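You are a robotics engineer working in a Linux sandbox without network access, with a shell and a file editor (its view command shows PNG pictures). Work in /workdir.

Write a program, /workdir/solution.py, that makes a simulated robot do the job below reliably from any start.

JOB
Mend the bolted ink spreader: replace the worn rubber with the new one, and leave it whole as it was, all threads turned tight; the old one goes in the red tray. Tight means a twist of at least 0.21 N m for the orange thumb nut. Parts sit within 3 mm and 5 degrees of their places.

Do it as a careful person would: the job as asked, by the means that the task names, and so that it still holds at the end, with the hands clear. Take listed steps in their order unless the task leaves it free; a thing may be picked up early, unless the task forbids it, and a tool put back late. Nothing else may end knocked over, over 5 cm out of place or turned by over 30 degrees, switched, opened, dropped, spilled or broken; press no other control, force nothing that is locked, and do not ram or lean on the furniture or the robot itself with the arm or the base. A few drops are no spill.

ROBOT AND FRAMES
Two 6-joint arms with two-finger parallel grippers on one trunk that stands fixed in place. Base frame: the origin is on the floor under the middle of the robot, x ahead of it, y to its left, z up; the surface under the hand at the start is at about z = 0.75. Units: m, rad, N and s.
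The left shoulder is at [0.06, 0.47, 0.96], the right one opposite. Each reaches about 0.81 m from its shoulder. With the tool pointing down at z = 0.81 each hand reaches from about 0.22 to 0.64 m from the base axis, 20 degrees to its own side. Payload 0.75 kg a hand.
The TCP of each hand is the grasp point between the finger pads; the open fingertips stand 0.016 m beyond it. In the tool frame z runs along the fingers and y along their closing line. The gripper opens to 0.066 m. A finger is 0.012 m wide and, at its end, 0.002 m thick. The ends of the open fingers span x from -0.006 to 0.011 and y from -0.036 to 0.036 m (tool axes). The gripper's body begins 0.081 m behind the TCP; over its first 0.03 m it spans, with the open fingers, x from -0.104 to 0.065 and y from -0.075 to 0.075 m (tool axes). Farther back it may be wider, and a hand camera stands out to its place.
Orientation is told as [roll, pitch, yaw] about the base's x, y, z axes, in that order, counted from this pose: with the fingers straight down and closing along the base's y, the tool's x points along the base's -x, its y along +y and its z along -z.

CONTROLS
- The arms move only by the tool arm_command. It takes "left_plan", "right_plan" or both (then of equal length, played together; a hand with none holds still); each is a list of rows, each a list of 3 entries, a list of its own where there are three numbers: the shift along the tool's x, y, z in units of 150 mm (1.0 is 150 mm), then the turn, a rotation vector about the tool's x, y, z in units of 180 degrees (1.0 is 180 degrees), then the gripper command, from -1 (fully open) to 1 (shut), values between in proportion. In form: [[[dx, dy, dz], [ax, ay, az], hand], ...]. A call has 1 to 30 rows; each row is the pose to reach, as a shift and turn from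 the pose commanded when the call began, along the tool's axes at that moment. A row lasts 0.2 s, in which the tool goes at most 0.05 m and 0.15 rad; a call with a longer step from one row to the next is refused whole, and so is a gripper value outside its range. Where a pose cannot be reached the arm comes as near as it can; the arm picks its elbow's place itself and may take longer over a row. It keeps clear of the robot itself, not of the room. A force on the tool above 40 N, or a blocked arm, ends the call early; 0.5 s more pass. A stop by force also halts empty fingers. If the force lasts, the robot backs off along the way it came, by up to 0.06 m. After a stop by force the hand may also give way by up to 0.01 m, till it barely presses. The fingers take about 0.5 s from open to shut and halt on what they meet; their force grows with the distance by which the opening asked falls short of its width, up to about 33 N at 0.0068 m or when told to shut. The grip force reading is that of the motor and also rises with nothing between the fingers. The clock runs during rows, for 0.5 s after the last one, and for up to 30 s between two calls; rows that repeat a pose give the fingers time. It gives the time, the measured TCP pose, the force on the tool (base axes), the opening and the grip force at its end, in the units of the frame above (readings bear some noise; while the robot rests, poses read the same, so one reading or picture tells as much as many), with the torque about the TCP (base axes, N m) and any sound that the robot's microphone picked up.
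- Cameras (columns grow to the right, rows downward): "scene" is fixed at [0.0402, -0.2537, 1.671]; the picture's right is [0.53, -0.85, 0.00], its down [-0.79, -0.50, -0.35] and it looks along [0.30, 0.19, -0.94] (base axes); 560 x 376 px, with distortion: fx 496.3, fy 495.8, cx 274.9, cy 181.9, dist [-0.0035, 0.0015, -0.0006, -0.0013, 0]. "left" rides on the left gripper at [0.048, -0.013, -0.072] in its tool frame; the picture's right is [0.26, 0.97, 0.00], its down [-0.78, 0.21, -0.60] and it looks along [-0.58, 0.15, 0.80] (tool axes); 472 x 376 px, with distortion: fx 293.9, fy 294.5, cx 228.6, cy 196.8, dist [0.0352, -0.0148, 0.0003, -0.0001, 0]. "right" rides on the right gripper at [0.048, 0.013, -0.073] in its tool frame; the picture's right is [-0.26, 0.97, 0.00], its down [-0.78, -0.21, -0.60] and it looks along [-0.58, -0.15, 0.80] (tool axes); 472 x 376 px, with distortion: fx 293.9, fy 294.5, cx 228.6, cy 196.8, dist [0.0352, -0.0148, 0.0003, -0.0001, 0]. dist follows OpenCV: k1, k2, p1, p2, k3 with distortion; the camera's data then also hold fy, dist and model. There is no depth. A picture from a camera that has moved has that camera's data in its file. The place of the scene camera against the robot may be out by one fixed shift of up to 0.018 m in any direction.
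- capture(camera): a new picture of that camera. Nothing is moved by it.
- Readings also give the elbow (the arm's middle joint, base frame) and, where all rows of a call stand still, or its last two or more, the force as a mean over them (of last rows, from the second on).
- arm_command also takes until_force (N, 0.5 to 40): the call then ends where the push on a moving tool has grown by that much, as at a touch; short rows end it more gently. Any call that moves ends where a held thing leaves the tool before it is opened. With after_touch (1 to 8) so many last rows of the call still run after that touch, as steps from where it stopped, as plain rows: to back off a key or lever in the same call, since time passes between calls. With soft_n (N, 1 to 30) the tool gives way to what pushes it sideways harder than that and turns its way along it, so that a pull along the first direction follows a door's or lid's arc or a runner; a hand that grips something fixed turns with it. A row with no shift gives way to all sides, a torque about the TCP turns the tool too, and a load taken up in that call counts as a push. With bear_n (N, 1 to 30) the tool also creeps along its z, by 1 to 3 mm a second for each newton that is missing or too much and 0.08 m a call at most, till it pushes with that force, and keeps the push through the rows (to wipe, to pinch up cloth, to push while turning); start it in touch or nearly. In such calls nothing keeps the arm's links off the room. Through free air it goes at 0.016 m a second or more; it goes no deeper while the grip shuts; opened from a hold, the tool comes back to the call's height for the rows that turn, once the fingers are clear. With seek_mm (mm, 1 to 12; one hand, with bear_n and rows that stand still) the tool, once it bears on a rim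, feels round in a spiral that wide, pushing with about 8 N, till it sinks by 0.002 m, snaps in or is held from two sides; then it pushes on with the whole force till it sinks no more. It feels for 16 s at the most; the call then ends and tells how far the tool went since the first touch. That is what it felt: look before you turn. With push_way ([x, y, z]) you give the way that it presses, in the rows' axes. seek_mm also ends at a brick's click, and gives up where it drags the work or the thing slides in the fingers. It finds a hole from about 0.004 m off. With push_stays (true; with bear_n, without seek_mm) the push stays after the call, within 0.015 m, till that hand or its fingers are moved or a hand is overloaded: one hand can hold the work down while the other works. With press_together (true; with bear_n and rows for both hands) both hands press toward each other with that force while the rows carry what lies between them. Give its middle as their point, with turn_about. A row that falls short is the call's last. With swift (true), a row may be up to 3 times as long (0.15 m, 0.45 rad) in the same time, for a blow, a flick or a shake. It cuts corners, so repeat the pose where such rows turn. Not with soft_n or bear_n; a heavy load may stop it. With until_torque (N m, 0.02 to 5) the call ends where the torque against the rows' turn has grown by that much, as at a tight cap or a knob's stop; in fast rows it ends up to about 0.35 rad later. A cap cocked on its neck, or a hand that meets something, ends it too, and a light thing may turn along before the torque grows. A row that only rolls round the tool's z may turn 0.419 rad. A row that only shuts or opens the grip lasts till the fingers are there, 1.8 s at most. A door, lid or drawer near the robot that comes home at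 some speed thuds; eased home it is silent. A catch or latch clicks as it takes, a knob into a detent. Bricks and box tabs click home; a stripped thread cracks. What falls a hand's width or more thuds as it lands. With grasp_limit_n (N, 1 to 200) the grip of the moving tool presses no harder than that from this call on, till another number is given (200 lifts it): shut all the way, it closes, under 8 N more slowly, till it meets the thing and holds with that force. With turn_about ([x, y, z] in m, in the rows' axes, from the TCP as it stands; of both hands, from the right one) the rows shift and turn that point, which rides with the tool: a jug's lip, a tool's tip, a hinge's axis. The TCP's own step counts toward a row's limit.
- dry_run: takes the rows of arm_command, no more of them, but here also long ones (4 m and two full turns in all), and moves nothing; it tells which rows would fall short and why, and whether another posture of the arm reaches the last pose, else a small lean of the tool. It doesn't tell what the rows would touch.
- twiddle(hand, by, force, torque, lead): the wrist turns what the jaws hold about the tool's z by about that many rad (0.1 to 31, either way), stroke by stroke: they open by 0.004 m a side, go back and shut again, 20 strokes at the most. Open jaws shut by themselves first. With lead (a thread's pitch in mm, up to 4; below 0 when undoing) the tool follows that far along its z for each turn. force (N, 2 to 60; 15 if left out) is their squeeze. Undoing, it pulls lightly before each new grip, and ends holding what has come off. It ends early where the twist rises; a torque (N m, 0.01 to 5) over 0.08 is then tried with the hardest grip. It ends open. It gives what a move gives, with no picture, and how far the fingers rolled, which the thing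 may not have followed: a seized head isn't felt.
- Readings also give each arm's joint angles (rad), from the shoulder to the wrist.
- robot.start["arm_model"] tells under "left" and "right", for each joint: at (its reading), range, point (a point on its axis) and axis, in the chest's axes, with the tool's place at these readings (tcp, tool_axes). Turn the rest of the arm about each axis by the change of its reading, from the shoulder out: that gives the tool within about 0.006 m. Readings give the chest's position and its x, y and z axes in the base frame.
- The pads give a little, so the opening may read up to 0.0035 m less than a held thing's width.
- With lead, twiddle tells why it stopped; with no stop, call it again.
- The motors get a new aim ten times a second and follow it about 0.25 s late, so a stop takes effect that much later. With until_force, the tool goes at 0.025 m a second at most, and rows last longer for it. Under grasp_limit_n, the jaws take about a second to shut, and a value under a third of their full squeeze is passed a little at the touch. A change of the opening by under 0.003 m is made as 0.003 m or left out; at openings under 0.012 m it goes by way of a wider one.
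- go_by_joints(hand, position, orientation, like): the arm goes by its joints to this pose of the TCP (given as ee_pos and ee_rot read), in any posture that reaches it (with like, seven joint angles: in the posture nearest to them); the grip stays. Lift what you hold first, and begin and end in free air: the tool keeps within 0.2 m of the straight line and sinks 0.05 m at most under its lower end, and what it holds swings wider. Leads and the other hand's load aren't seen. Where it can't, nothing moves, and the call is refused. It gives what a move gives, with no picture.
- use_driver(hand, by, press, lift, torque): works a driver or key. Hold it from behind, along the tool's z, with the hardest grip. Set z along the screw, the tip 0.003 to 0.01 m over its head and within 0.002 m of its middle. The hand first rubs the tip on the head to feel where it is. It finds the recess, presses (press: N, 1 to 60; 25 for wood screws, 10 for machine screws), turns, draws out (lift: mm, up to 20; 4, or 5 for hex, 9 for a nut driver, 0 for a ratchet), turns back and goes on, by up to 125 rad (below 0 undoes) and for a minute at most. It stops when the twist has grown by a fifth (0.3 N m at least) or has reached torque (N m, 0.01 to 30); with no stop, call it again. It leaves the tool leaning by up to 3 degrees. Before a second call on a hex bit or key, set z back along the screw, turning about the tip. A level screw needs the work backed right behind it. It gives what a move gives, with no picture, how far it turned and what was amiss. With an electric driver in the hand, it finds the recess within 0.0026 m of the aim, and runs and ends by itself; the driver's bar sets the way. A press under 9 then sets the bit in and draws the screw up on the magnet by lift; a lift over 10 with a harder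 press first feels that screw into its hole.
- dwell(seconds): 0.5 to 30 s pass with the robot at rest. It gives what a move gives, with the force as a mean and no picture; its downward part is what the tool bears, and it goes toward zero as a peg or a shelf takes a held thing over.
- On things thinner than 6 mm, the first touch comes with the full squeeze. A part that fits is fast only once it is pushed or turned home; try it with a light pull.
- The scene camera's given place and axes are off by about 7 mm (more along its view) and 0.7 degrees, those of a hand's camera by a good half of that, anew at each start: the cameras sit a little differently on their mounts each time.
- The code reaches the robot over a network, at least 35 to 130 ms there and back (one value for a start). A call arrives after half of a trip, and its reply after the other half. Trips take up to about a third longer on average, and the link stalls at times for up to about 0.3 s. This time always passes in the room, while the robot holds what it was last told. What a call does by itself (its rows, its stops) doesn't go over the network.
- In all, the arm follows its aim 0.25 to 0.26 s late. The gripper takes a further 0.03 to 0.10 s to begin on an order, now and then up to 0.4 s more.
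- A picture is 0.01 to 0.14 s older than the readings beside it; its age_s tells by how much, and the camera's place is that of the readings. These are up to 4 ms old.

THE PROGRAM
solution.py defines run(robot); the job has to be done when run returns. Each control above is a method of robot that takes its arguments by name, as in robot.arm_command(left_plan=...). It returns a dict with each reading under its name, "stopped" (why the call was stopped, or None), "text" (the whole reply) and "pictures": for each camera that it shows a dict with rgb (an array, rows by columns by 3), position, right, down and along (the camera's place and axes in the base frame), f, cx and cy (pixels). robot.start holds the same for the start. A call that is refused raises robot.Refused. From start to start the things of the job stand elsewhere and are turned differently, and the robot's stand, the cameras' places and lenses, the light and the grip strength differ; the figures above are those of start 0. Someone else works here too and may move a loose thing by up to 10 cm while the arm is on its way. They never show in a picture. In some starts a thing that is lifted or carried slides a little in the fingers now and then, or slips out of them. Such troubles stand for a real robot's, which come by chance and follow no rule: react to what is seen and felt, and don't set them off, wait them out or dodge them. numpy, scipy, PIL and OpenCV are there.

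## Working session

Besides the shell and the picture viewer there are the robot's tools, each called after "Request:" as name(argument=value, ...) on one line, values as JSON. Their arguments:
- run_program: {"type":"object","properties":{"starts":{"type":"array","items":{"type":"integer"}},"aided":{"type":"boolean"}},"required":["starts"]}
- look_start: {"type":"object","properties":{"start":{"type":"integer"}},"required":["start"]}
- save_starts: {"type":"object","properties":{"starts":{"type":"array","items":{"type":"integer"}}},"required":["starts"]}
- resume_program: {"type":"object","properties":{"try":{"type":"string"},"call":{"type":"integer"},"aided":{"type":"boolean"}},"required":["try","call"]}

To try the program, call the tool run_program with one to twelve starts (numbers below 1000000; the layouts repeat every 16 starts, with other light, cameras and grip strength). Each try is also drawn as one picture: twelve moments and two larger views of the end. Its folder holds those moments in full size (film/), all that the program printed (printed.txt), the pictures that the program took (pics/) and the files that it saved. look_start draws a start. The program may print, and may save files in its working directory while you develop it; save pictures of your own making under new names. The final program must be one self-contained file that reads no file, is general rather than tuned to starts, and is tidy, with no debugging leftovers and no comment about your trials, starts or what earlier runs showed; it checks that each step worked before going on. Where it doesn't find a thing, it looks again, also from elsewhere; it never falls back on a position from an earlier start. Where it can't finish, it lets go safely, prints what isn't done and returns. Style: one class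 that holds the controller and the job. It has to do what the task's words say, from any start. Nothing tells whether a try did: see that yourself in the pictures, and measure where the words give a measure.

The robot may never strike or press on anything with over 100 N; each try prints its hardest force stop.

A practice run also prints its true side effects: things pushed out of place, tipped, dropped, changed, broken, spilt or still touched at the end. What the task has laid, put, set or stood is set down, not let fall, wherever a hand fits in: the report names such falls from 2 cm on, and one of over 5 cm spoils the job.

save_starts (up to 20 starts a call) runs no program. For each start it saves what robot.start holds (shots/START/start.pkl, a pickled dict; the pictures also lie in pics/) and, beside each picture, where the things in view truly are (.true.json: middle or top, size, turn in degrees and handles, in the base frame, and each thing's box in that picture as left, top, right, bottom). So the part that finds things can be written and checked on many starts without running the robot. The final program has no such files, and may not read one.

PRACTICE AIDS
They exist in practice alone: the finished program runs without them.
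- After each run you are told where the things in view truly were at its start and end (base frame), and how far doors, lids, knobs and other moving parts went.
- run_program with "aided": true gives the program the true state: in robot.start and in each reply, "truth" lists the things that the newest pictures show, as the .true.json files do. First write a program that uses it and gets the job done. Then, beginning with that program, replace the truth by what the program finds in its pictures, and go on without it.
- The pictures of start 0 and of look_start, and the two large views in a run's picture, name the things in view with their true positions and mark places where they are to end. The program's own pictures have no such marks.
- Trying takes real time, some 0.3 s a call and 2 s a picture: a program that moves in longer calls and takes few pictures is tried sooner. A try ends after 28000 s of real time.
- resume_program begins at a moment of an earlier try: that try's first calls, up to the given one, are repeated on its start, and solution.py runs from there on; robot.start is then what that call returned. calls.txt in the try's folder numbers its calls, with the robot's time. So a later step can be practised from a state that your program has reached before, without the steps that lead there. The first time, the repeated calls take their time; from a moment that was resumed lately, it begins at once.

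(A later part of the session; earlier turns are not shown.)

```bash
cd /workdir/dev; cat c3_hand.py p5_things.py p4_kin.py
```

```text
    # ------------------------------------------------------------ handling

    def grips(self, part):
        """Ways to hold a part where it lies, as (cost, the tool's pose in the part's frame)."""
        if part is self.nut:
            ways = [(0.0, hand_pose(0, 0, part.tips + 0.016, yaw)) for yaw in np.arange(8) * np.pi / 4]
        else:
            ways = [(abs(along) / 0.02 + abs(lean) / 0.15,
                     shift(y=along, z=part.tips + 5 * MM * abs(lean)) @ spin(x=lean)
                     @ hand_pose(0, 0, 0.016, yaw) @ shift(x=-3 * MM))
                    for yaw in (np.pi / 2, -np.pi / 2) for along in np.arange(-4, 5) * 0.01
                    for lean in np.arange(-3, 4) * 0.12]
        others = [thing for thing in (self.spreader, self.tray, self.nut, self.bar, self.worn, self.new)
                  if thing is not part and thing.frame is not None]
        sweep = finger_sweep(part)
        return [(price + max(intrusion(carry(part.frame @ grip, sweep), thing) for thing in others) / MM, grip)
                for price, grip in ways]

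    def plan(self, part, goal):
        """The handiest arm and grip to take a part to a goal in one go; None if there is none."""
        choices = []
        for price, grip in self.grips(part):
            start = part.frame @ grip
            price += sum(3 * np.exp(-length(gap(other, start) / ([0.015] * 3 + [0.5] * 3)) ** 2)
                         for other in part.failed)
            for place in goal.places:
                end = goal.base.frame @ place @ grip
                overlap = max(leaflet_overlap(start), leaflet_overlap(end))
                turning = 0.1 * length(gap(start, end)[3:])
                choices += [(price + 100 * overlap + turning + 0.3 * (arm is not self.working)
                             + 0.05 * length(gap(self.tool(arm), start)[3:])
                             + 10 * max(0.0, shoulder_span(arm, end[:3, 3]) - 0.55), arm, grip, place)
                            for arm in self.arms.values() if overlap < 0.035]
        for price, arm, grip, place in sorted(choices, key=lambda choice: choice[0]):
            poses = [frame @ grip for frame in (part.frame, goal.base.frame @ place)]
            if price <= goal.limit + 3 * len(part.failed) and all(
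                    within_reach(arm, shift(z=rise) @ target) for target in poses for rise in (0, 0.1 - target[2, 3])):
                return arm, grip
        return None

    def holds(self, arm, part):
        return abs(self.width(arm) + 1.5 * MM - part.width) < 3.5 * MM

    def pick(self, arm, part, grip):
        """Look at a part from close above, grip it, lift it and measure how it lies in the hand."""
        expected, part.sure = part.frame, False
        self.travel(arm, shift(z=0.045) @ expected @ grip @ shift(x=0.01))
        if not self.sight(part, self.look(arm), NEAR, expected[:2, 3]):
            raise Trouble(f"the {part.name} is not where it was")
        if length((part.frame - expected)[:3, 3]) > 0.02 or length(gap(expected, part.frame)[3:]) > 0.4:
            raise Trouble(f"the {part.name} has moved")
        target, part.sure = part.frame @ grip, False
        part.failed.append(target)
        self.open_to(arm, part.opening)
        above = target @ shift(z=-0.014)
        self.move(arm, above, 0.015)
        self.settle(arm, above, 2 * MM, 2 * MM)
        if gap(above, self.tool(arm))[2] < -6 * MM:
            raise Trouble(f"something is in the way to the {part.name}")
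        self.move(arm, target, 7 * MM)
        self.settle(arm, target, 1 * MM, 1 * MM, tries=5)
        if not self.sight(part, self.look(arm), CLOSE):
            raise Trouble(f"the {part.name} is not between the fingers")
        part.sure = False
        if gap(part.frame @ grip, self.tool(arm))[2] < -4 * MM:
            raise Trouble(f"the fingers do not get down beside the {part.name}")
        self.shut(arm, 15 if part is self.nut else 200)
        if not self.holds(arm, part):
            raise Trouble(f"the {part.name} was not gripped")
        self.take(arm, part)
        self.rise(arm)
        self.check_hold(arm)
        part.failed.pop()

    def take(self, arm, part):
        """Note how a part that has just been gripped lies in the hand."""
        arm.held, arm.hold, arm.misses = part, inverse(self.tool(arm)) @ part.frame, 0
        arm.hold[1, 3] = 0.0

    def check_hold(self, arm):
        view = self.look(arm)
        if not (self.holds(arm, arm.held) and view.held):
            raise Trouble(f"the {arm.held.name} is not well in the hand")
        return view

    def handiest(self, arm, goal):
        """The place of a goal that the hand reaches best, as it holds the part."""
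        def cost(place):
            target = goal.base.frame @ place @ inverse(arm.hold)
            return (10 * (not within_reach(arm, target)) + 100 * leaflet_overlap(target)
                    + 0.1 * length(gap(self.tool(arm), target)[3:]))

        return min(goal.places, key=cost)

    def face_goal(self, arm, base, place):
        """Bring the held part beside its place on a base, and measure both in one picture."""
        used = []
        for attempt in range(4):
            over = self.raised(arm, base.frame @ place @ inverse(arm.hold))
            if base.shape is None:
                self.travel(arm, over)
                self.check_hold(arm)
                return
            choices = [(10 * length((x, y, z)), shift(x, y, z) @ over) for z in (0, 0.03, 0.06)
                       for x in np.arange(-4, 5) * 0.015 for y in np.arange(-3, 4) * 0.02]
            target = self.best_view(arm, carry(base.frame, base.shape.marks), choices, used)
            if target is None:
                break
            used.append(target)
            self.travel(arm, target)
            expected, view = base.frame[:2, 3], self.check_hold(arm)
            if base is self.spreader:
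                seen = self.sight(base, view, NEAR if attempt > 1 else IN_JIG)
            else:
                seen = self.sight(base, view, NEAR, expected if attempt else None)
            if seen and length(base.frame[:2, 3] - expected) < 0.02:
                return
        base.sure = base is self.spreader
        raise Trouble(f"the {base.name} is not seen")

    def lay(self, arm, frame):
        """Set the held part down at a frame."""
        target = frame @ inverse(arm.hold)
        self.travel(arm, target)
        self.move(arm, shift(z=0.012) @ target, 0.015)
        self.settle(arm, shift(z=0.012) @ target, 2 * MM, 2 * MM, tries=2)
        self.move(arm, shift(z=-1.5 * MM) @ target, 4 * MM)
        if length((self.tool(arm) - target)[:3, 3]) > 0.01:
            raise Trouble(f"the {arm.held.name} does not get down to its place")

    def thread_on(self, arm, frame):
        """Lower the held part over the posts to a frame."""
        target, upward = frame @ inverse(arm.hold), frame[:3, 2]
        rise = STUD_TOP + 3.5 * MM - frame[2, 3]
        above = shift(*upward * rise) @ target
        self.move(arm, shift(z=6 * MM) @ above, 0.015)
        self.move(arm, above, 0.015)
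        self.settle(arm, above, 0.5 * MM, tries=8)
        self.creep(arm, shift(z=-1.5 * MM) @ target, -upward * (rise + 1.5 * MM))
        if self.tool(arm)[2, 3] - target[2, 3] > (3 if arm.held is self.nut else 7) * MM:
            raise Trouble(f"the {arm.held.name} does not go over the posts")

    def let_go(self, arm):
        part = arm.held
        part.frame = self.tool(arm) @ arm.hold
        self.open_to(arm, part.opening)
        self.rise(arm)

    def set_down(self, arm):
        """Lay the held part at its resting place, by feel alone."""
        rest = arm.held.rest
        self.lay(arm, rest.base.frame @ self.handiest(arm, rest))
        self.let_go(arm)

    def put(self, arm, goal):
        """Put the held part at a goal and see where it has come to lie."""
        part, place = arm.held, self.handiest(arm, goal)
        self.face_goal(arm, goal.base, place)
        lower = self.thread_on if goal.base is self.spreader else self.lay
        lower(arm, goal.base.frame @ place)
        self.let_go(arm)
        self.sight(part, self.look(arm), NEAR)
        goal.base.sure = goal.base is not self.tray

    def lies_at(self, part, goal):
        """Whether a part lies at a goal; it is looked for first if that is in doubt."""
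        for thing in (part, goal.base):
            if not thing.sure:
                self.seek(thing)
        return any(np.all(np.abs(gap(goal.base.frame @ place, part.frame)) < goal.leeway) for place in goal.places)

    def bring(self, part, goal):
        """Take a part to a goal, by way of its resting place if no hand reaches both ends."""
        for _ in range(4):
            arm = self.working
            if not arm.held:
                if self.lies_at(part, goal):
                    return
                leg, found = goal, self.plan(part, goal)
                if not found:
                    leg, found = part.rest, self.plan(part, part.rest)
                if not found:
                    raise Trouble(f"the {part.name} is out of reach")
                if leg.base is self.spreader:
                    self.inspect((self.new, self.bar, self.nut).index(part))
                arm, grip = found
                arm.goal = leg
                self.pick(arm, part, grip)
            self.put(arm, arm.goal)
        if not self.lies_at(part, goal):
            raise Trouble(f"the {part.name} does not stay in its place")

    def recover(self, arm):
        """After a mishap: lift the hand clear; open it if it is empty, set down a load that keeps failing."""
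        self.command(arm, [np.zeros(6)] * 3)
        if arm.held and self.width(arm) > 6 * MM:
            arm.misses += 1
            if arm.misses >= 3:
                self.set_down(arm)
        else:
            if arm.held:
                arm.held.frame = levelled(self.tool(arm) @ arm.hold, 0.01)
            self.open_to(arm, min(0.066, max(0.04, self.width(arm) + 0.012)))
        self.rise(arm)


def finger_shape(width):
    """The edges of both fingertips in the tool's frame."""
    edges = []
    for side in (1, -1):
        y = width / 2 / MM
        edges += [line((8.85, side * y, 16), (-1, side * y, 16), 1.2),
                  line((-1, side * y, 16), (-17.3, side * (y + 4.5), -29), 3.0),
                  line((8.85, side * (y + 2), 16), (13.6, side * (y + 12.3), -8), 1.9)]
    return shape_of(edges)


def finger_bodies(width):
    """Points on the outside of each finger, in the tool's frame."""
    y = width / 2 / MM
    return [np.array([(x, side * (y + out), 16 - up) for up in (0, 10, 24, 45, 70)
                      for x in (-1 - 0.37 * up, 8.85 + 0.22 * up) for out in (0.08 * up, 2 + 0.45 * up)]) * MM
            for side in (1, -1)]


GREEN, OCHRE, ORANGE, RED = (125, 45, 0.18, 1), (36, 26, 0.18, 1), (20, 16, 0.33, 1), (3, 13, 0.28, 1)
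STEEL = (0, 180, 0, 0.35)
PINS = (-48, 48)
STUD_TOP = 54.5 * MM
NUT_HOME, NUT_FREE = 44 * MM, 49.3 * MM  # the nut's underside when screwed down, and when it only stands on the stud


def slab_shape(width, height, holes_at, tint, headings):
    """The bar or a rubber: 140 mm along y, with three holes."""
    half = width / 2
    return shape_of([rim(-half, half, -70, 70, height)]
                    + [ring(holes_at, y, height, 3.75, weight=2) for y in (0,) + PINS],
                    [(-half, half, -70, 70, 0, height)],
                    spots=patch(np.linspace(4 - half, half - 4, 4), (-62, -36, -24, -12, 12, 24, 36, 62), height),
                    marks=patch((-half, 0, half), (-70, -35, 0, 35, 70), height),
                    tint=tint, top=height, headings=headings)


def squeezed(rubber, width):
    """A rubber's shape as a grip narrows it."""
    return SimpleNamespace(**{**vars(rubber), "edges": rubber.edges * np.r_[width / 0.046, np.ones(6)]})


def nut_shape():
    return shape_of([ring(0, 0, z, 13.45, 48, lobe=0.6) for z in (4, 16)] + [ring(0, 0, 16, 3.3, weight=2)],
                    [(-x, x, -y, y, 0, 15.9) for x, y in ((12.2, 4), (4, 12.2), (9.4, 9.4))],
                    spots=patch((-8, -5, 5, 8), (-7, -2, 2, 7), 16), marks=patch((-20, 0, 20), (-20, 0, 20), 16),
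                    tint=ORANGE, top=16, headings=np.pi / 4)


def tray_shape():
    return shape_of([line((-81, y, 28), (81, y, 28), 4) for y in (-60, 60)]
                    + [line((x, -46, 28), (x, 46, 28), 4) for x in (-95, 95)],
                    spots=np.vstack([patch(np.linspace(-80, 80, 13), (-54, 54), 28),
                                     patch((-89, 89), np.linspace(-42, 42, 7), 28)]),
                    marks=np.vstack([patch((-80, -40, 0, 40, 80), (-60, 60), 28), patch((-95, 95), (-45, 0, 45), 28)]),
                    tint=RED, top=28, headings=np.pi, plain=True)


def spreader_shape(layers):
    """The handle with this many of rubber, bar and nut on it; the origin is on the table under the stud."""
    top = (25, 34, 44, 44)[layers]
    edges = [line((-14 if layers == 0 else 12, y, 25), (35, y, 25), 2) for y in (-70, 70)]
    edges += [ring(0, y, 46.3, 1.6, 10) for y in PINS]
    edges += [ring(0, 0, 54.4, 1.9, 10) if layers < 3 else ring(0, 0, 60, 3.3, weight=2)]
    edges += [rim(-34, 12, -70, 70, 34) if layers == 1 else line((-34, -70, 34), (-34, 70, 34)) if layers
              else line((-13.8, -70, 25), (-13.8, 70, 25))]
    if layers > 1:
        edges += [rim(-12, 12, -70, 70, 44)] + [ring(0, y, 44, 3.8) for y in PINS]
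        edges += [line((-34, y, 34), (-12, y, 34), 2) for y in (-70, 70)]
    boxes = [(37, 75, -69, 69, 25, 40), (-34, 12, -70, 70, 25, 34), (-12, 12, -70, 70, 34, 44),
             (-14, 14, -14, 14, 44, 59.9)]
    posts = [(0, y, 2.95, top + 1, 43) for y in PINS if layers < 2] + [(0, 0, 2.95, top + 1, 52)] * (layers < 3)
    marks = [patch((-4, 4), (-4, 4), 54), patch((-4, 4), (-4, 4), top), patch((-4, 4), PINS, 46),
             patch((-4, 4), PINS, top), patch((-12, 12, 30), (-70, 70), top)]
    spots = [patch((46, 56, 66), np.linspace(-60, 60, 8), 41), patch((25,), np.linspace(-60, 60, 8), 25)]
    return shape_of(edges, boxes[:layers + 1], posts, np.vstack(spots), np.vstack(marks), OCHRE, top, np.pi)


JIG_SOLIDS = ([(-50, 90, -100, 100, 0, 12), (-22, 84, -78, 78, 0, 24), (36, 76, -70, 70, 0, 41), (-8, 8, -8, 8, 0, 58)]
              + [(-8, 8, y - 8, y + 8, 0, 50) for y in PINS])
TRAY_SOLIDS = [(-95, 95, y, y + 10, 0, 29) for y in (-62, 52)] + [(x, x + 10, -60, 60, 0, 29) for x in (-97, 87)]


def make_thing(name, shape, size=(0, 0, 0), tips=1.5, opening=66, sway=(3, 8, 8, 250, 60, 50), solids=None):
    """A thing of the job: its size, the fingertips' height and opening at it, and how far it may sway in them."""
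    half = np.array(size) / 2
    solids = np.array(solids or [(-half[0], half[0], -half[1], half[1], 0, size[2])]) * MM
    return SimpleNamespace(name=name, shape=shape, frame=None, sure=False, width=size[0] * MM, tips=tips * MM,
                           opening=opening * MM, sway=np.array(sway) * MM, solids=solids, failed=[], rest=None,
                           corners=np.vstack([patch(half[0] * np.array([-1, 1]), half[1] * np.array([-1, 1]), z)
                                              for z in (0, size[2])]) * MM)


def finger_sweep(part):
    """Points in the room that the fingers pass through as they close on a part, in the tool's frame."""
    return np.array([(x, side * y, 16 - up) for side in (1, -1) for up in (0, 8, 16, 24, 32)
                     for x in np.linspace(-1 - 0.37 * up, 8.85 + 0.22 * up, 4)
                     for y in np.linspace(part.width / 2 / MM, part.opening / 2 / MM + 2 + 0.45 * up, 4)]) * MM


def intrusion(points, thing):
    """How deep the deepest of the points lies in a thing."""
    local = carry(inverse(thing.frame), points)[:, None]
    return max(0.0, np.minimum(local - thing.solids[:, 0::2], thing.solids[:, 1::2] - local).min(2).max())


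def make_goal(base, places, leeway, limit=np.inf):
    """Places on a base where a part may end, the leeway (mm and mrad) and the dearest grip allowed."""
    return SimpleNamespace(base=base, places=places, leeway=np.array(leeway) * MM, limit=limit)


def turns_of(place, count):
    """The places in which a part of this symmetry lies alike."""
    return [place @ spin(z=2 * np.pi * i / count) for i in range(count)]


# ---------------------------------------------------------------- arm model

TABLE = 0.75
DOWNWARD = pose(np.diag([-1.0, 1.0, -1.0]))             # the tool at roll, pitch and yaw zero
BENCH = shift(0.36, 0, TABLE)                           # the middle of the bench in front of the robot
RAMP_SLACK = np.array([3.0, 4.0, 6.5, 2.5, 3.5, 2.5]) * MM  # half the dead band of each joint in a ramp, rad
STEP_SLACK = np.array([2.0, 3.0, 3.0, 1.5, 0.5, 1.5]) * MM  # the same in a single short step
REACH_SLACK = np.array([0, 21.0, 0, 0, 0, 0]) * MM          # its growth with each metre of reach


def make_arm(start, side):
    """Kinematics and state of one arm."""
    model = start["arm_model"][side]
    used = [i for i, axis in enumerate(model["axis"]) if length(axis) > 0.5]
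    chest = pose(Rotation.from_matrix(np.array(start["chest axes"]).T).as_matrix(), start["chest position"])
    return SimpleNamespace(
        side=side, used=used,
        at=np.array(model["at"])[used],
        limits=np.array(model["range"])[used],
        axes=unit(np.array(model["axis"])[used] @ chest[:3, :3].T),
        points=carry(chest, np.array(model["point"])[used]),
        rest=chest @ pose(Rotation.from_matrix(np.array(model["tool_axes"]).T).as_matrix(), model["tcp"]),
        handed=np.sign(np.dot(model["axis"][used[-1]], model["tool_axes"][2])),
        base=inverse(BENCH), offsets=np.zeros(6), grip=-1.0, fingers=None, mount=None, view=None,
        held=None, hold=None, goal=None, misses=0)


def forward(arm, joints, base=np.eye(4)):
    """The tool's pose at these joint angles, and its Jacobian."""
    frame, axes, points = base, [], []
    for axis, point, angle in zip(arm.axes, arm.points, joints - arm.at):
        axes.append(frame[:3, :3] @ axis)
        points.append(frame[:3, :3] @ point + frame[:3, 3])
        rotation = turn(axis * angle)
        frame = frame @ pose(rotation, point - rotation @ point)
    frame = frame @ arm.rest
    return frame, np.vstack([np.cross(axes, frame[:3, 3] - np.array(points)).T, np.array(axes).T])


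def true_forward(arm, joints):
    """As forward, in the spreader's frame and with the offsets of the joints' readings allowed for."""
    return forward(arm, joints + arm.offsets, arm.base)


def base_gap(start, end):
    """Shift and turn from one pose to another, along the room's axes."""
    return np.r_[end[:3, 3] - start[:3, 3], turn_vector(end[:3, :3] @ start[:3, :3].T)]


def solve_joints(arm, target, joints):
    """Joint readings near the given ones that put the tool at the target; None if there are none."""
    joints = joints.copy()
    for _ in range(40):
        frame, jacobian = true_forward(arm, joints)
        error = base_gap(frame, target)
        if length(error) < 2e-5:
            return joints
        step = np.linalg.solve(jacobian.T @ jacobian + 1e-5 * np.eye(6), jacobian.T @ error)
        joints += step * min(1.0, 0.4 / np.abs(step).max())
        joints[2] = max(joints[2], arm.limits[2, 0])
    return None


def wrapped(angle):
    return (angle + np.pi) % (2 * np.pi) - np.pi


def hand_pose(x, y, z, yaw):
    """The tool pointing straight down."""
    return shift(x, y, z) @ spin(z=yaw) @ DOWNWARD


def levelled(frame, height=0.0):
    return shift(*frame[:2, 3], height) @ spin(z=heading(frame))


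def shoulder_span(arm, point):
    """How far a point lies from the arm's shoulder."""
    return length(point - carry(arm.base, arm.points[1]))


def within_reach(arm, target):
    """Whether a pose of the tool is reached with some room to spare in every joint."""
    if shoulder_span(arm, carry(target, (0, 0, -0.2))) > 0.61:
        return False
    joints = solve_joints(arm, target, np.array([0.6, 0.4, 1.6, 0.0, 1.2, 0.0]))
    if joints is None:
        return False
    joints[5] = wrapped(joints[5])
    spare = np.minimum(joints - arm.limits[:, 0], arm.limits[:, 1] - joints)
    return bool(np.all(spare > [0.1, 0.06, 0.45, 0.1, 0.1, 0.15]))


def over_bench(arm, target):
    """Whether a pose is over the middle of the bench, and not cramped against the robot."""
    x, y, _ = carry(inverse(arm.base), target[:3, 3])
    return abs(target[1, 3]) < 0.42 and abs(y) < 0.48 and x > 0.23 and length((x, y) - arm.points[1, :2]) > 0.23


def leaflet_overlap(target):
    """How far the hand would reach into the room kept for the leaflet that leans behind the jig."""
    body = [(-104, 0, -81), (65, 0, -81), (0, 75, -81), (0, -75, -81), (-70, 55, -81), (-70, -55, -81),
            (50, 55, -81), (50, -55, -81), (0, 40, 16), (0, -40, 16)]
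    x, y, z = carry(target, np.array(body) * MM).T
    return max(0.0, np.minimum(x - 0.095 - 0.36 * z, 0.24 - np.abs(y + 0.03)).max())


def calibrate(arm, sightings):
    """Fit joint offsets, camera mount and base to sightings of the spreader; returns the worst misfit."""
    first = true_forward(arm, sightings[0].joints)[0] @ arm.mount @ sightings[0].place
    play = np.linalg.inv(firm(0.3 * MM, 0.002))
    roots = [np.linalg.cholesky(np.linalg.inv(np.linalg.inv(fit.firmness) + play)).T for fit in sightings]
    finger_root = np.linalg.cholesky(arm.fingers.firmness).T
    table = arm.base[2, 3] + TABLE

    def misfit(guess):
        mount, thing = inverse(nudged(arm.fingers.place, guess[6:12])), nudged(first, guess[12:])
        parts = [root @ gap(fit.place, inverse(forward(arm, fit.joints + guess[:6], arm.base)[0] @ mount) @ thing)
                 for fit, root in zip(sightings, roots)]
        return np.concatenate(parts + [guess[:6] / [0.02, 0.02, 0.02, 0.05, 0.05, 0.05], finger_root @ guess[6:12],
                                       thing[2, :2] / 0.002, [(thing[2, 3] - table) / (4 * MM)]])

    result = least_squares(misfit, np.r_[arm.offsets, np.zeros(12)], x_scale=0.01, loss="soft_l1", f_scale=2.0)
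    thing = nudged(first, result.x[12:])
    arm.offsets, arm.mount = result.x[:6], inverse(nudged(arm.fingers.place, result.x[6:12]))
    arm.base = inverse(levelled(thing, thing[2, 3])) @ arm.base
    return np.abs(result.fun).max()
```

```bash
cd /workdir/dev; cat p1_geo.py p2_vis.py p3_shapes.py z_run.py d0_log.py e20.py t41.py
```

```text
from types import SimpleNamespace

import cv2
import numpy as np
from scipy.optimize import least_squares
from scipy.spatial.transform import Rotation

MM = 0.001


# ---------------------------------------------------------------- geometry

def turn(vector):
    """Rotation matrix of a rotation vector."""
    return cv2.Rodrigues(np.array(vector, float))[0]


def turn_vector(matrix):
    """Rotation vector of a rotation matrix."""
    return Rotation.from_matrix(matrix).as_rotvec()


def pose(axes, place=(0, 0, 0)):
    result = np.eye(4)
    result[:3, :3] = axes
    result[:3, 3] = place
    return result


def shift(x=0.0, y=0.0, z=0.0):
    return pose(np.eye(3), (x, y, z))


def spin(x=0.0, y=0.0, z=0.0):
    return pose(turn((x, y, z)))


def inverse(frame):
    return pose(frame[:3, :3].T, -frame[:3, :3].T @ frame[:3, 3])


def carry(frame, points):
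    return np.asarray(points, float) @ frame[:3, :3].T + frame[:3, 3]


def gap(start, end):
    """Shift and turn from one pose to another, along the axes of the first."""
    step = inverse(start) @ end
    return np.r_[step[:3, 3], turn_vector(step[:3, :3])]


def nudged(frame, step):
    return frame @ pose(turn(step[3:]), step[:3])


def unit(vectors):
    vectors = np.asarray(vectors, float)
    return vectors / np.maximum(np.linalg.norm(vectors, axis=-1, keepdims=True), 1e-12)


def length(vector):
    return float(np.linalg.norm(vector))


def heading(frame):
    """Direction of a frame's x axis, seen from above."""
    return float(np.arctan2(frame[1, 0], frame[0, 0]))


# ---------------------------------------------------------------- pictures

def shading(rgb):
    """A picture's smoothed colours, their gradients and the level of brightness."""
    smooth = cv2.GaussianBlur(rgb, (0, 0), 0.8)
    return dict(smooth=smooth,
                slope_u=cv2.Sobel(smooth, cv2.CV_32F, 1, 0, scale=0.125),
                slope_v=cv2.Sobel(smooth, cv2.CV_32F, 0, 1, scale=0.125),
                level=cv2.GaussianBlur(rgb.mean(2), (0, 0), 2.0) + 0.25 * float(rgb.mean()))


def make_view(picture):
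    """A picture with its lens and its given place."""
    rgb = np.asarray(picture["rgb"], np.float32)[..., :3]
    axes = np.array([picture["right"], picture["down"], picture["along"]], float).T
    return SimpleNamespace(
        **shading(rgb),
        focal=np.array([picture["f"], picture.get("fy", picture["f"])], float),
        middle=np.array([picture["cx"], picture["cy"]], float),
        dist=np.array(picture.get("dist", np.zeros(5)), float),
        size=np.array(rgb.shape[1::-1]),
        camera=pose(Rotation.from_matrix(axes).as_matrix(), picture["position"]),
        covered=np.zeros(rgb.shape[:2], np.uint8), joints=None)


def project(view, points):
    """Pixels of points that are given in the camera's frame."""
    flat = points[..., :2] / np.maximum(points[..., 2:], 3 * MM)
    x, y = flat[..., 0], flat[..., 1]
    k1, k2, p1, p2, k3 = view.dist[:5]
    rr = np.minimum(x * x + y * y, 1.5)
    radial = 1 + rr * (k1 + rr * (k2 + rr * k3))
    bent = np.stack([x * radial + 2 * p1 * x * y + p2 * (rr + 2 * x * x),
                     y * radial + 2 * p2 * x * y + p1 * (rr + 2 * y * y)], -1)
    return bent * view.focal + view.middle


def in_open_view(view, pixels, border=3):
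    """Which pixels lie in the picture and are not covered by the hand or what it holds."""
    inside = ((pixels >= border) & (pixels <= view.size - 1 - border)).all(-1)
    index = np.clip(np.rint(pixels).astype(int), 0, view.size - 1)
    return inside & (view.covered[index[..., 1], index[..., 0]] == 0)


def cover(view, points, margin=3):
    """Mark a convex body, given by points in the camera's frame, as blocking the view."""
    pixels = np.rint(np.clip(project(view, points), -3e4, 3e4)).astype(np.int32)
    hull = cv2.convexHull(pixels)
    cv2.fillConvexPoly(view.covered, hull, 1)
    cv2.polylines(view.covered, [hull], True, 1, 2 * margin)


def sample(image, pixels):
    pixels = np.asarray(pixels, np.float32)
    return cv2.remap(image, pixels[..., 0], pixels[..., 1], cv2.INTER_CUBIC, borderMode=cv2.BORDER_REPLICATE)


def blocked(points, eye, boxes):
    """Which points are hidden from the eye by one of the boxes (x0, x1, y0, y1, z0, z1)."""
    way = eye - points
    way[np.abs(way) < 1e-9] = 1e-9
    hidden = np.zeros(len(points), bool)
    for box in boxes:
        first = (box[0::2] + 0.2 * MM - points) / way
        second = (box[1::2] - 0.2 * MM - points) / way
        enter, leave = np.minimum(first, second).max(1), np.maximum(first, second).min(1)
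        hidden |= (enter < leave) & (leave > 0) & (enter < 1)
    return hidden


def outline(view, shape, place):
    """A shape's unhidden edge points at a place in the camera's frame: points, pixels, normals."""
    eye = inverse(place)[:3, 3]
    edges = np.vstack([shape.edges] + [flanks(post, eye) for post in shape.posts])
    edges = skirt(edges, eye) if shape.plain else edges[~blocked(edges[:, :3], eye, shape.boxes)]
    pixels = project(view, carry(place, edges[:, :3]))
    along = unit(project(view, carry(place, edges[:, :3] + 0.1 * MM * edges[:, 3:6])) - pixels)
    return edges, pixels, np.c_[-along[:, 1], along[:, 0]]


def edge_peaks(view, pixels, normals, reach):
    """Offsets along each normal, and how clear an edge lies at each of them (0 to 1)."""
    offsets = np.arange(-reach - 1, reach + 1.01, 0.5)
    along = np.c_[normals[:, 1], -normals[:, 0]]
    spots = pixels[:, None] + offsets[None, :, None] * normals[:, None]
    slope_u, slope_v = (sum(sample(image, spots + side * along[:, None]) for side in (-1.2, 0, 1.2)) / 3
                        for image in (view.slope_u, view.slope_v))
    across = np.linalg.norm(slope_u * normals[:, 0, None, None] + slope_v * normals[:, 1, None, None], axis=2)
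    skew = np.linalg.norm(slope_u * along[:, 0, None, None] + slope_v * along[:, 1, None, None], axis=2)
    before, here, after = across[:, :-2], across[:, 1:-1], across[:, 2:]
    clear = (across - 1.5 * skew)[:, 1:-1] / sample(view.level, spots[:, 1:-1])
    clear = np.clip((clear - 0.012) / 0.05, 0, 1) ** 0.5 * ((here > before) & (here >= after))
    fine = 0.25 * (after - before) / np.maximum(2 * here - before - after, 1e-6)
    return offsets[1:-1] + np.clip(fine, -0.25, 0.25), clear


def refine(view, shape, place, expected, firmness, reaches=(6, 4, 3, 2, 1.5)):
    """Lay a shape's edges on the picture's; `firmness` weighs the pull toward the expected place.

    The fit's `match` is the part of the edges in open view that was found, its `share` the part of them all.
    """
    for reach in reaches:
        edges, pixels, normals = outline(view, shape, place)
        seen, total = in_open_view(view, pixels), edges[:, 6].sum()
        if seen.sum() < 12:
            return SimpleNamespace(place=place, match=0.0, count=0.0, share=0.0, firmness=firmness)
        edges, pixels, normals = edges[seen], pixels[seen], normals[seen]
        offsets, clear = edge_peaks(view, pixels, normals, reach)
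        effect = np.stack([((project(view, carry(nudged(place, 1e-5 * axis), edges[:, :3])) - pixels)
                            * normals).sum(1) / 1e-5 for axis in np.eye(6)], 1)
        away, step, rows = gap(expected, place), np.zeros(6), np.arange(len(edges))
        for spread in np.array([0.7, 0.5, 0.35, 0.3]) * reach:
            miss = offsets - (effect @ step)[:, None]
            liking = clear * np.exp(-0.5 * (miss / spread) ** 2)
            best = liking.argmax(1)
            weight = liking[rows, best] * edges[:, 6]
            known = effect.T @ (effect * weight[:, None]) / (0.6 + 0.15 * reach) ** 2
            pull = effect.T @ (weight * offsets[rows, best]) / (0.6 + 0.15 * reach) ** 2
            step = np.linalg.solve(known + firmness, pull - firmness @ away)
        place = nudged(place, step)
    hits = (clear * np.exp(-0.5 * (miss / 0.8) ** 2)).max(1) * edges[:, 6]
    return SimpleNamespace(place=place, match=hits.sum() / edges[:, 6].sum(), count=hits.sum(),
                           share=hits.sum() / total, firmness=known + firmness)


def edge_maps(view):
    """Half-size maps of how clear an edge is, for each of twelve directions of its normal."""
    maps = []
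    for angle in np.arange(12) * np.pi / 12:
        c, s = np.float32(np.cos(angle)), np.float32(np.sin(angle))
        across = np.linalg.norm(view.slope_u * c + view.slope_v * s, axis=2)
        skew = np.linalg.norm(view.slope_v * c - view.slope_u * s, axis=2)
        clear = np.clip(((across - 1.5 * skew) / view.level - 0.012) / 0.06, 0, 1)
        maps.append(cv2.GaussianBlur(cv2.dilate(clear, np.ones((3, 3))), (0, 0), 1.2) - 0.25)
    return maps


def tinted(rgb, tint):
    """Which pixels have a tint: hue and its leeway in degrees, least and most saturation."""
    hsv = cv2.cvtColor(np.clip(rgb, 0, 255) / np.float32(255), cv2.COLOR_RGB2HSV)
    hue, leeway, least, most = tint
    return (np.abs((hsv[..., 0] - hue + 180) % 360 - 180) <= leeway) & (hsv[..., 1] >= least) & (hsv[..., 1] <= most)


def silhouettes(view, tint):
    """A view in which nothing is left but the silhouettes of what has a tint."""
    colour = cv2.cvtColor(np.float32([[[tint[0] % 360, 0.8, 200]]]), cv2.COLOR_HSV2RGB)
    rgb = np.where(tinted(view.smooth, tint)[..., None], colour, np.float32(90))
    return SimpleNamespace(**{**vars(view), **shading(rgb)})


def search(view, shape, guesses, span, keep):
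    """Slide each guessed place over the picture by up to `span` pixels; the best few that differ."""
    half = int(span) // 2 + 1
    maps = np.array(edge_maps(view) + [tinted(view.smooth, shape.tint) - np.float32(0.5)]) * (view.covered == 0)
    maps = np.pad(maps[:, ::2, ::2], ((0, 0), (2 * half, 2 * half), (2 * half, 2 * half)))
    found = []
    for place in guesses:
        edges, pixels, normals = outline(view, shape, place)
        layers = np.rint(np.arctan2(normals[:, 1], normals[:, 0]) * 12 / np.pi).astype(int) % 12
        layers = np.r_[layers, np.full(len(shape.spots), 12)]
        weights = np.r_[edges[:, 6], np.full(len(shape.spots), 2.0)].astype(np.float32)
        corners = np.rint(np.vstack([pixels, project(view, carry(place, shape.spots))]) / 2).astype(int) + half
        near = ((corners >= 0) & (corners < np.array(maps.shape[:0:-1]) - 2 * half)).all(1)
        score = np.zeros((2 * half + 1, 2 * half + 1), np.float32)
        for weight, layer, (column, row) in zip(weights[near], layers[near], corners[near]):
            score += weight * maps[layer, row:row + 2 * half + 1, column:column + 2 * half + 1]
        depth = np.median(carry(place, edges[:, :3])[:, 2])
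        for _ in range(2):
            row, column = np.unravel_index(score.argmax(), score.shape)
            slide = 2 * (np.array([column, row]) - half) / view.focal * depth
            found.append((score[row, column], shift(*slide) @ place))
            score[max(row - 3, 0):row + 4, max(column - 3, 0):column + 4] = -1e9
    chosen = []
    for _, place in sorted(found, key=lambda item: -item[0]):
        if all(length(gap(place, other) / ([4 * MM] * 3 + [0.1] * 3)) > 1 for other in chosen):
            chosen.append(place)
        if len(chosen) == keep:
            break
    return chosen


def firm(place, angle):
    """Firmness of a belief that holds to about this distance and angle."""
    return np.diag(1.0 / np.r_[np.broadcast_to(place, 3), np.broadcast_to(angle, 3)] ** 2)


def square_on(view, frame, reach, cell):
    """The picture redrawn square-on to a frame's xy plane, around its origin."""
    count = int(reach / cell)
    x, y = np.meshgrid(np.arange(-count, count + 1), np.arange(count, -count - 1, -1))
    points = carry(inverse(view.camera) @ frame, np.stack([x, y, 0 * x], -1) * cell)
    pixels = project(view, points)
    eye = carry(inverse(frame), view.camera[:3, 3]) / cell
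    flat = make_view(dict(rgb=sample(view.smooth, pixels), position=view.camera[:3, 3], f=max(eye[2], 1.0),
                          right=frame[:3, 0], down=-frame[:3, 1], along=-frame[:3, 2],
                          cx=count + eye[0], cy=count - eye[1]))
    flat.covered = (~in_open_view(view, pixels) | (points[..., 2] < 0.02)).astype(np.uint8)
    return flat


def likely_places(view, shape, frame, doubt, keep):
    """A square-on view, and the likeliest places in it of a shape within `doubt` of a frame."""
    def range_of(limit, step):
        return np.arange(-round(limit / step), round(limit / step) + 1) * step

    radius = shape.radius
    cell = np.clip(radius / 75, 0.6 * MM, 1.5 * MM)
    flat = square_on(view, frame @ shift(z=shape.top), max(doubt[:2]) + radius + 0.01, cell)
    place, distance = inverse(flat.camera) @ frame, length(view.camera[:3, 3] - frame[:3, 3])
    guesses = [place @ shift(z=rise) @ spin(z=yaw) @ spin(x=pitch)
               for rise in range_of(doubt[2], 4 * cell * distance / radius)
               for yaw in range_of(min(doubt[5], shape.headings / 2), min(6 * cell / radius, 0.13))
               for pitch in range_of(doubt[3], 15 * cell / radius)]
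    return flat, search(flat, shape, guesses, max(doubt[:2]) / cell, keep)


def best_of(fits):
    return max((fit for fit in fits if fit), key=lambda fit: fit.count * fit.match, default=None)


def fit_near(view, shape, frame, doubt):
    """The shape's pose within `doubt` (shifts and turns along its axes) of a frame; None if it is not there."""
    doubt = np.r_[doubt[:5], max(doubt[5], 5 * MM / shape.radius)]
    least_match, least_share = (0.55, 0.15) if doubt[1] < 0.01 else (0.68, 0.3)
    least_match, least_tint = (0.8, 0.9) if shape.plain else (least_match, 0.5)
    flat, places = likely_places(view, shape, frame, doubt, 5)
    firmness, fits = firm(doubt[:3] / 2, doubt[3:] / 2), []
    for place in places:
        place = refine(flat, shape, place, inverse(flat.camera) @ frame, firmness, (6, 4, 3)).place
        fit = refine(view, shape, inverse(view.camera) @ flat.camera @ place, inverse(view.camera) @ frame, firmness)
        spots = project(view, carry(fit.place, shape.spots))
        spots = spots[in_open_view(view, spots)]
        fit.frame, fit.joints = view.camera @ fit.place, view.joints
        fit.tint = tinted(sample(view.smooth, spots[None]), shape.tint).mean() if len(spots) else 0.0
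        pinned = fit.firmness.diagonal()[:2].min() > (3.2 * MM) ** -2
        if (fit.match > least_match and fit.tint > least_tint and fit.share > least_share and pinned
                and np.all(np.abs(gap(frame, fit.frame)) < 2 * doubt)):
            fits.append(fit)
    return best_of(fits)


def fit_wide(view, shape, frame, doubt):
    """As fit_near, for a shape anywhere within 17 cm of a level frame and turned any way."""
    flat, places = likely_places(view, shape, frame, np.array([0.17, 0.17, 0, 0, 0, np.pi]), 6)
    return best_of(fit_near(view, shape, flat.camera @ place, doubt) for place in places)

# ---------------------------------------------------------------- shapes (sizes in mm)

def line(start, end, step=3.0, weight=1.0):
    """Edge points along a straight edge: place, direction, weight."""
    start, end = np.array(start, float), np.array(end, float)
    count = max(2, int(round(length(end - start) / step)))
    places = start + ((np.arange(count) + 0.5) / count)[:, None] * (end - start)
    return np.c_[places * MM, np.tile(unit(end - start), (count, 1)), np.full(count, weight)]


def ring(x, y, z, radius, count=14, weight=1.0, lobe=0.0):
    """Edge points round a circle, which may bear eight lobes."""
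    angle = np.arange(count)[:, None] * 2 * np.pi / count + [0, 1e-3]
    reach = radius + lobe * np.cos(8 * angle)
    places = np.stack([x + reach * np.cos(angle), y + reach * np.sin(angle), np.full(angle.shape, z)], -1)
    return np.c_[places[:, 0] * MM, unit(places[:, 1] - places[:, 0]), np.full(count, weight)]


def rim(x0, x1, y0, y1, z, step=3.0, weight=1.0):
    return np.vstack([line((x0, y, z), (x1, y, z), 0.67 * step, weight) for y in (y0, y1)]
                     + [line((x, y0, z), (x, y1, z), step, weight) for x in (x0, x1)])


def flanks(post, eye):
    """The two lines that bound an upright post (x, y, radius, bottom, top) as the eye sees it."""
    x, y, radius, bottom, top = post
    dx, dy = radius * unit(eye[:2] / MM - (x, y))
    return np.vstack([line((x - side * dy, y + side * dx, bottom), (x - side * dy, y + side * dx, top), 1.5)
                      for side in (1, -1)])


def skirt(edges, eye):
    """The silhouette of a box with this rim: where the eye sees a wall from outside, it is that wall's foot."""
    outward = np.sign(edges[:, :2]) * (edges[:, 3:5] == 0)
    outside = ((eye[:2] - edges[:, :2]) * outward).sum(1) > 0
    edges[outside, 2] = 2 * MM
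    return edges


def patch(xs, ys, z):
    """A grid of points on a level face."""
    return np.array([(x, y, z) for x in xs for y in ys], float)


def shape_of(edges, boxes=(), posts=(), spots=(), marks=(), tint=None, top=0, headings=2 * np.pi, plain=False):
    """A thing's looks: edges, boxes that hide them, posts, spots of one tint, and marks to keep in view.

    It is searched for over a span of headings. A plain thing is known by the silhouette of its tint alone.
    """
    edges = np.vstack(edges)
    return SimpleNamespace(edges=edges, boxes=np.array(boxes, float).reshape(-1, 6) * MM, posts=posts,
                           spots=np.array(spots, float).reshape(-1, 3) * MM, marks=np.array(marks, float) * MM,
                           tint=tint or (0, 180, 0, 1), top=top * MM, headings=headings, plain=plain,
                           radius=np.linalg.norm(edges[:, :2], axis=1).max())


def run(robot):
    SpreaderRepair(robot).mend()


import pickle, base64, zlib, traceback, time
np.set_printoptions(precision=2, suppress=True, linewidth=170)
_fit_near = fit_near
FITS = []
def fit_near(view, shape, frame, doubt):
    f = _fit_near(view, shape, frame, doubt)
    if len(FITS) < 4000: FITS.append((getattr(view, 'n', 0), shape, frame, doubt, f and (f.frame, f.match, f.share, f.tint)))
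    return f
class Dev(SpreaderRepair):
    def __init__(self, robot, state=None):
        self.log = []; self.out = open('dev.txt', 'w'); self.n = 0
        super().__init__(robot)
        if state is not None:
            self.__dict__.update(pickle.loads(zlib.decompress(base64.b64decode(state))))
            self.robot = robot; self.readings.update(robot.start)
    def say(self, *a):
        print('[%d %.0fs]' % (self.n, self.readings['clock']), *a, file=self.out, flush=True)
    def note(self, e):
        self.say('TROUBLE', e); print(self.n, str(e)[:150])
    def call(self, control, **k):
        r = super().call(control, **k); self.n += 1
        rr = {a: b for a, b in r.items() if a != 'pictures'}
        if control == 'capture':
            rr['picture'] = {**r['pictures'][k['camera']]}; rr['picture']['rgb'] = np.array(rr['picture']['rgb'], np.uint8)
        self.log.append((self.n, control, k, rr))
        extra = ' / '.join(l for l in r['text'].split('\n') if l and not l.startswith(('left_', 'right_', 'chest', 'clock')))
        if r.get('stopped') or control not in ('arm_command', 'capture') or any(x in k for x in ('bear_n', 'until_torque')) or 'sound' in extra.lower() or 'heard' in extra.lower():
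            self.say(control, {a: b for a, b in k.items() if 'plan' not in a}, 'STOP:', r.get('stopped'), '|', extra)
        return r
    def view_of(self, arm, picture):
        v = super().view_of(arm, picture); v.n = self.n
        if self.log:
            self.log[-1][3]['state'] = dict(camera=v.camera, joints=v.joints, mount=arm.mount, offsets=arm.offsets, width=self.width(arm), covered=np.packbits(v.covered), side=arm.side, base=arm.base)
        return v
    def look(self, arm):
        v = super().look(arm)
        if arm.held:
            self.log[-1][3]['state']['covered2'] = np.packbits(v.covered)
            f = v.held
            self.say('  held', arm.held.name, f and '%.2f %.2f' % (f.match, f.share), arm.hold[:3, 3] * 1000, 'up', arm.hold[:3, 2] * 57.3, self.versus(arm.held.name, self.tool(arm) @ arm.hold))
        return v
    NAMES = {'spreader': ('spreader handle', (31, 0, 33.3)), 'red tray': ('red tray', (0, 0, 14)), 'thumb nut': ('orange thumb nut', (0, 0, 8)), 'clamp bar': ('clamp bar', (0, 0, 5)), 'worn rubber': ('worn rubber', (0, 0, 4.5)), 'new rubber': ('new rubber', (0, 0, 4.5))}
    def versus(self, name, frame):
        T = {t['name']: t for t in self.readings.get('truth') or [] if 'centre' in t}
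        if 'spreader jig' in T: self.S0 = np.array(T['spreader jig']['centre']) - (.02, 0, .012)
        n, c = self.NAMES[name]
        if n not in T or not hasattr(self, 'S0'): return ''
        return 'err %s tilt %s' % ((carry(frame, np.array(c) * MM) - (np.array(T[n]['centre']) - self.S0)) * 1000, T[n]['tilt'])
    def sight(self, thing, view, doubt, around=None):
        f = super().sight(thing, view, doubt, around)
        self.say('  sight', thing.name, *(['%.2f %.2f %.2f' % (f.match, f.share, f.tint), f.frame[:3, 3] * 1000, np.degrees(turn_vector(f.frame[:3, :3])), self.versus(thing.name, f.frame)] if f else ['NONE']))
        return f
    def show(self, arm, tag, target=None):
        T = self.tool(arm)
        e = base_gap(target, T) * 1000 if target is not None else T[:3, 3] * 1000
        self.say(tag, arm.side[0], e, 'q6 %.2f' % self.wrist(arm), 'F', self.reading(arm, 'contact_force'), 'M', self.reading(arm, 'torque'), 'w %.1f' % (self.width(arm) * 1000), self.reading(arm, 'grip_force'))
    def move(self, arm, target, stride=.03):
        super().move(arm, target, stride); self.show(arm, 'move %s' % (target[:3, 3] * 1000).round(), target)
    def settle(self, arm, target, *a, **k):
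        n = self.n; super().settle(arm, target, *a, **k); self.show(arm, 'settle x%d' % (self.n - n), target)
    def creep(self, arm, target, *a, **k):
        self.trace = []; r = super().creep(arm, target, *a, **k)
        self.say('   trace', ' '.join('(%.1f %.1f %.1f)' % tuple(((t - target)[:3, 3] * 1000)) for t in self.trace)); self.trace = None
        self.show(arm, 'creep %s %s' % ((target[:3, 3] * 1000).round(), r), target); return r
    def follow(self, arm, path):
        super().follow(arm, path)
        if getattr(self, 'trace', None) is not None: self.trace.append(self.tool(arm))
    def roll(self, arm, angle, *a, **k):
        r = super().roll(arm, angle, *a, **k); self.show(arm, 'roll %.2f %s' % (angle, r)); return r
    def shut(self, arm, force=200):
        super().shut(arm, force); self.show(arm, 'shut')
    def persist(self, step):
        r = super().persist(step); self.k = getattr(self, 'k', 0) + 1
        self.mark('s%02d' % self.k); self.save(); return r
    def steps(self):
        return super().steps()[getattr(self, 'k', 0):]
    def plan(self, part, goal):
        r = super().plan(part, goal)
        self.say('PLAN', part.name, '->', goal.base.name, r and (r[0].side, r[1][:3, 3] * 1000, r[1][:3, 2], r[1][:3, 0]))
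        return r
    def take_bearings(self, arm):
        super().take_bearings(arm); self.say('BEARINGS', arm.side, 'offsets', arm.offsets * 1000, 'fingers %.2f' % arm.fingers.match, 'S', inverse(arm.base)[:3, 3] * 1000, '%.1f' % np.degrees(heading(arm.base)))
    def mark(self, name):
        d = {a: b for a, b in self.__dict__.items() if a not in ('log', 'out', 'robot')}
        d['readings'] = {a: b for a, b in self.readings.items() if a not in ('pictures', 'truth', 'text')}
        views = {s: a.view for s, a in self.arms.items()}
        for a in self.arms.values(): a.view = a.view and SimpleNamespace(**{k: getattr(a.view, k) for k in ('focal', 'middle', 'dist', 'size', 'covered')})
        open('state_%s_%d.txt' % (name, self.n), 'wb').write(base64.b64encode(zlib.compress(pickle.dumps(d))))
        for s, a in self.arms.items(): a.view = views[s]
        self.say('MARK', name)
    def save(self):
        pickle.dump(self.log, open('log.pkl', 'wb')); pickle.dump(FITS, open('fits.pkl', 'wb'))
def run(robot):
    x = Dev(robot, STATE); t = time.time()
    try: experiment(x)
    except Exception: x.say(traceback.format_exc()); print(traceback.format_exc()[-400:])
    finally: x.save(); print('calls', x.n, 'clock', x.readings['clock'], 'real %.0f' % (time.time() - t))
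def experiment(x):
    x.mend()
from dv import *
import base64,zlib,time
def state(run,tag):
    class R: pass
    r=R(); r.start=pickle.load(open('/workdir/shots/%s/start.pkl'%run.split('start')[1],'rb')); x=SpreaderRepair(r)
    new={k:getattr(x,k) for k in ('spreader','tray','nut','bar','worn','new','handle')}
    x.__dict__.update(pickle.loads(zlib.decompress(base64.b64decode(open(glob.glob(f'/workdir/runs/{run}/state_{tag}*')[0]).read()))))
    for k,t in new.items(): getattr(x,k).solids=t.solids
    return x
if __name__=='__main__':
    x=state('021_start39','s07'); V=views('021_start39')
    for n in (157,159,161,164,167,194):
        x.new.frame=shift(-.045,.003,.01); f=x.sight(x.new,V[n],LOOSE,(-.045,.003))
        print(n,f and ('%.2f %.2f'%(f.match,f.share),f.frame[:3,3]*1e3,np.degrees(turn_vector(f.frame[:3,:3]))))
    x.sight(x.new,V[171],LOOSE,(-.045,.003)); t=time.time(); a,g=x.plan(x.new,x.rubber_seat); print(a.side,g[:3,3]*1e3,g[:3,2],time.time()-t)
    # costs of the ordinary picks
    x.new.frame=None; x.worn.frame=x.rubber_seat.places[0]; x.bar.frame=x.bar_seat.places[0]; x.nut.frame=x.nut.rest.places[0]
    best=lambda p:sorted(round(c,1) for c,g in x.grips(p))[:8]
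    print('bar',best(x.bar)); x.bar.frame=x.bar.rest.places[0]; print('worn',best(x.worn),'bar',best(x.bar),'nut',best(x.nut))
    x.worn.frame=x.bar.frame@shift(z=.01); print('relay',best(x.worn))
    x.worn.frame=x.rubber_seat.places[0]; x.bar.frame=x.bar_seat.places[0]; x.nut.frame=shift(z=.044); x.handle.frame=shift(.056,0,.025)
    print('handle',[(round(c,1),(g[1,3]*1e3).round(),g[1,2].round(2)) for c,g in sorted(x.grips(x.handle),key=lambda w:w[0]) if within_reach(x.main,x.raised(x.main,x.handle.frame@g))][:4])
```

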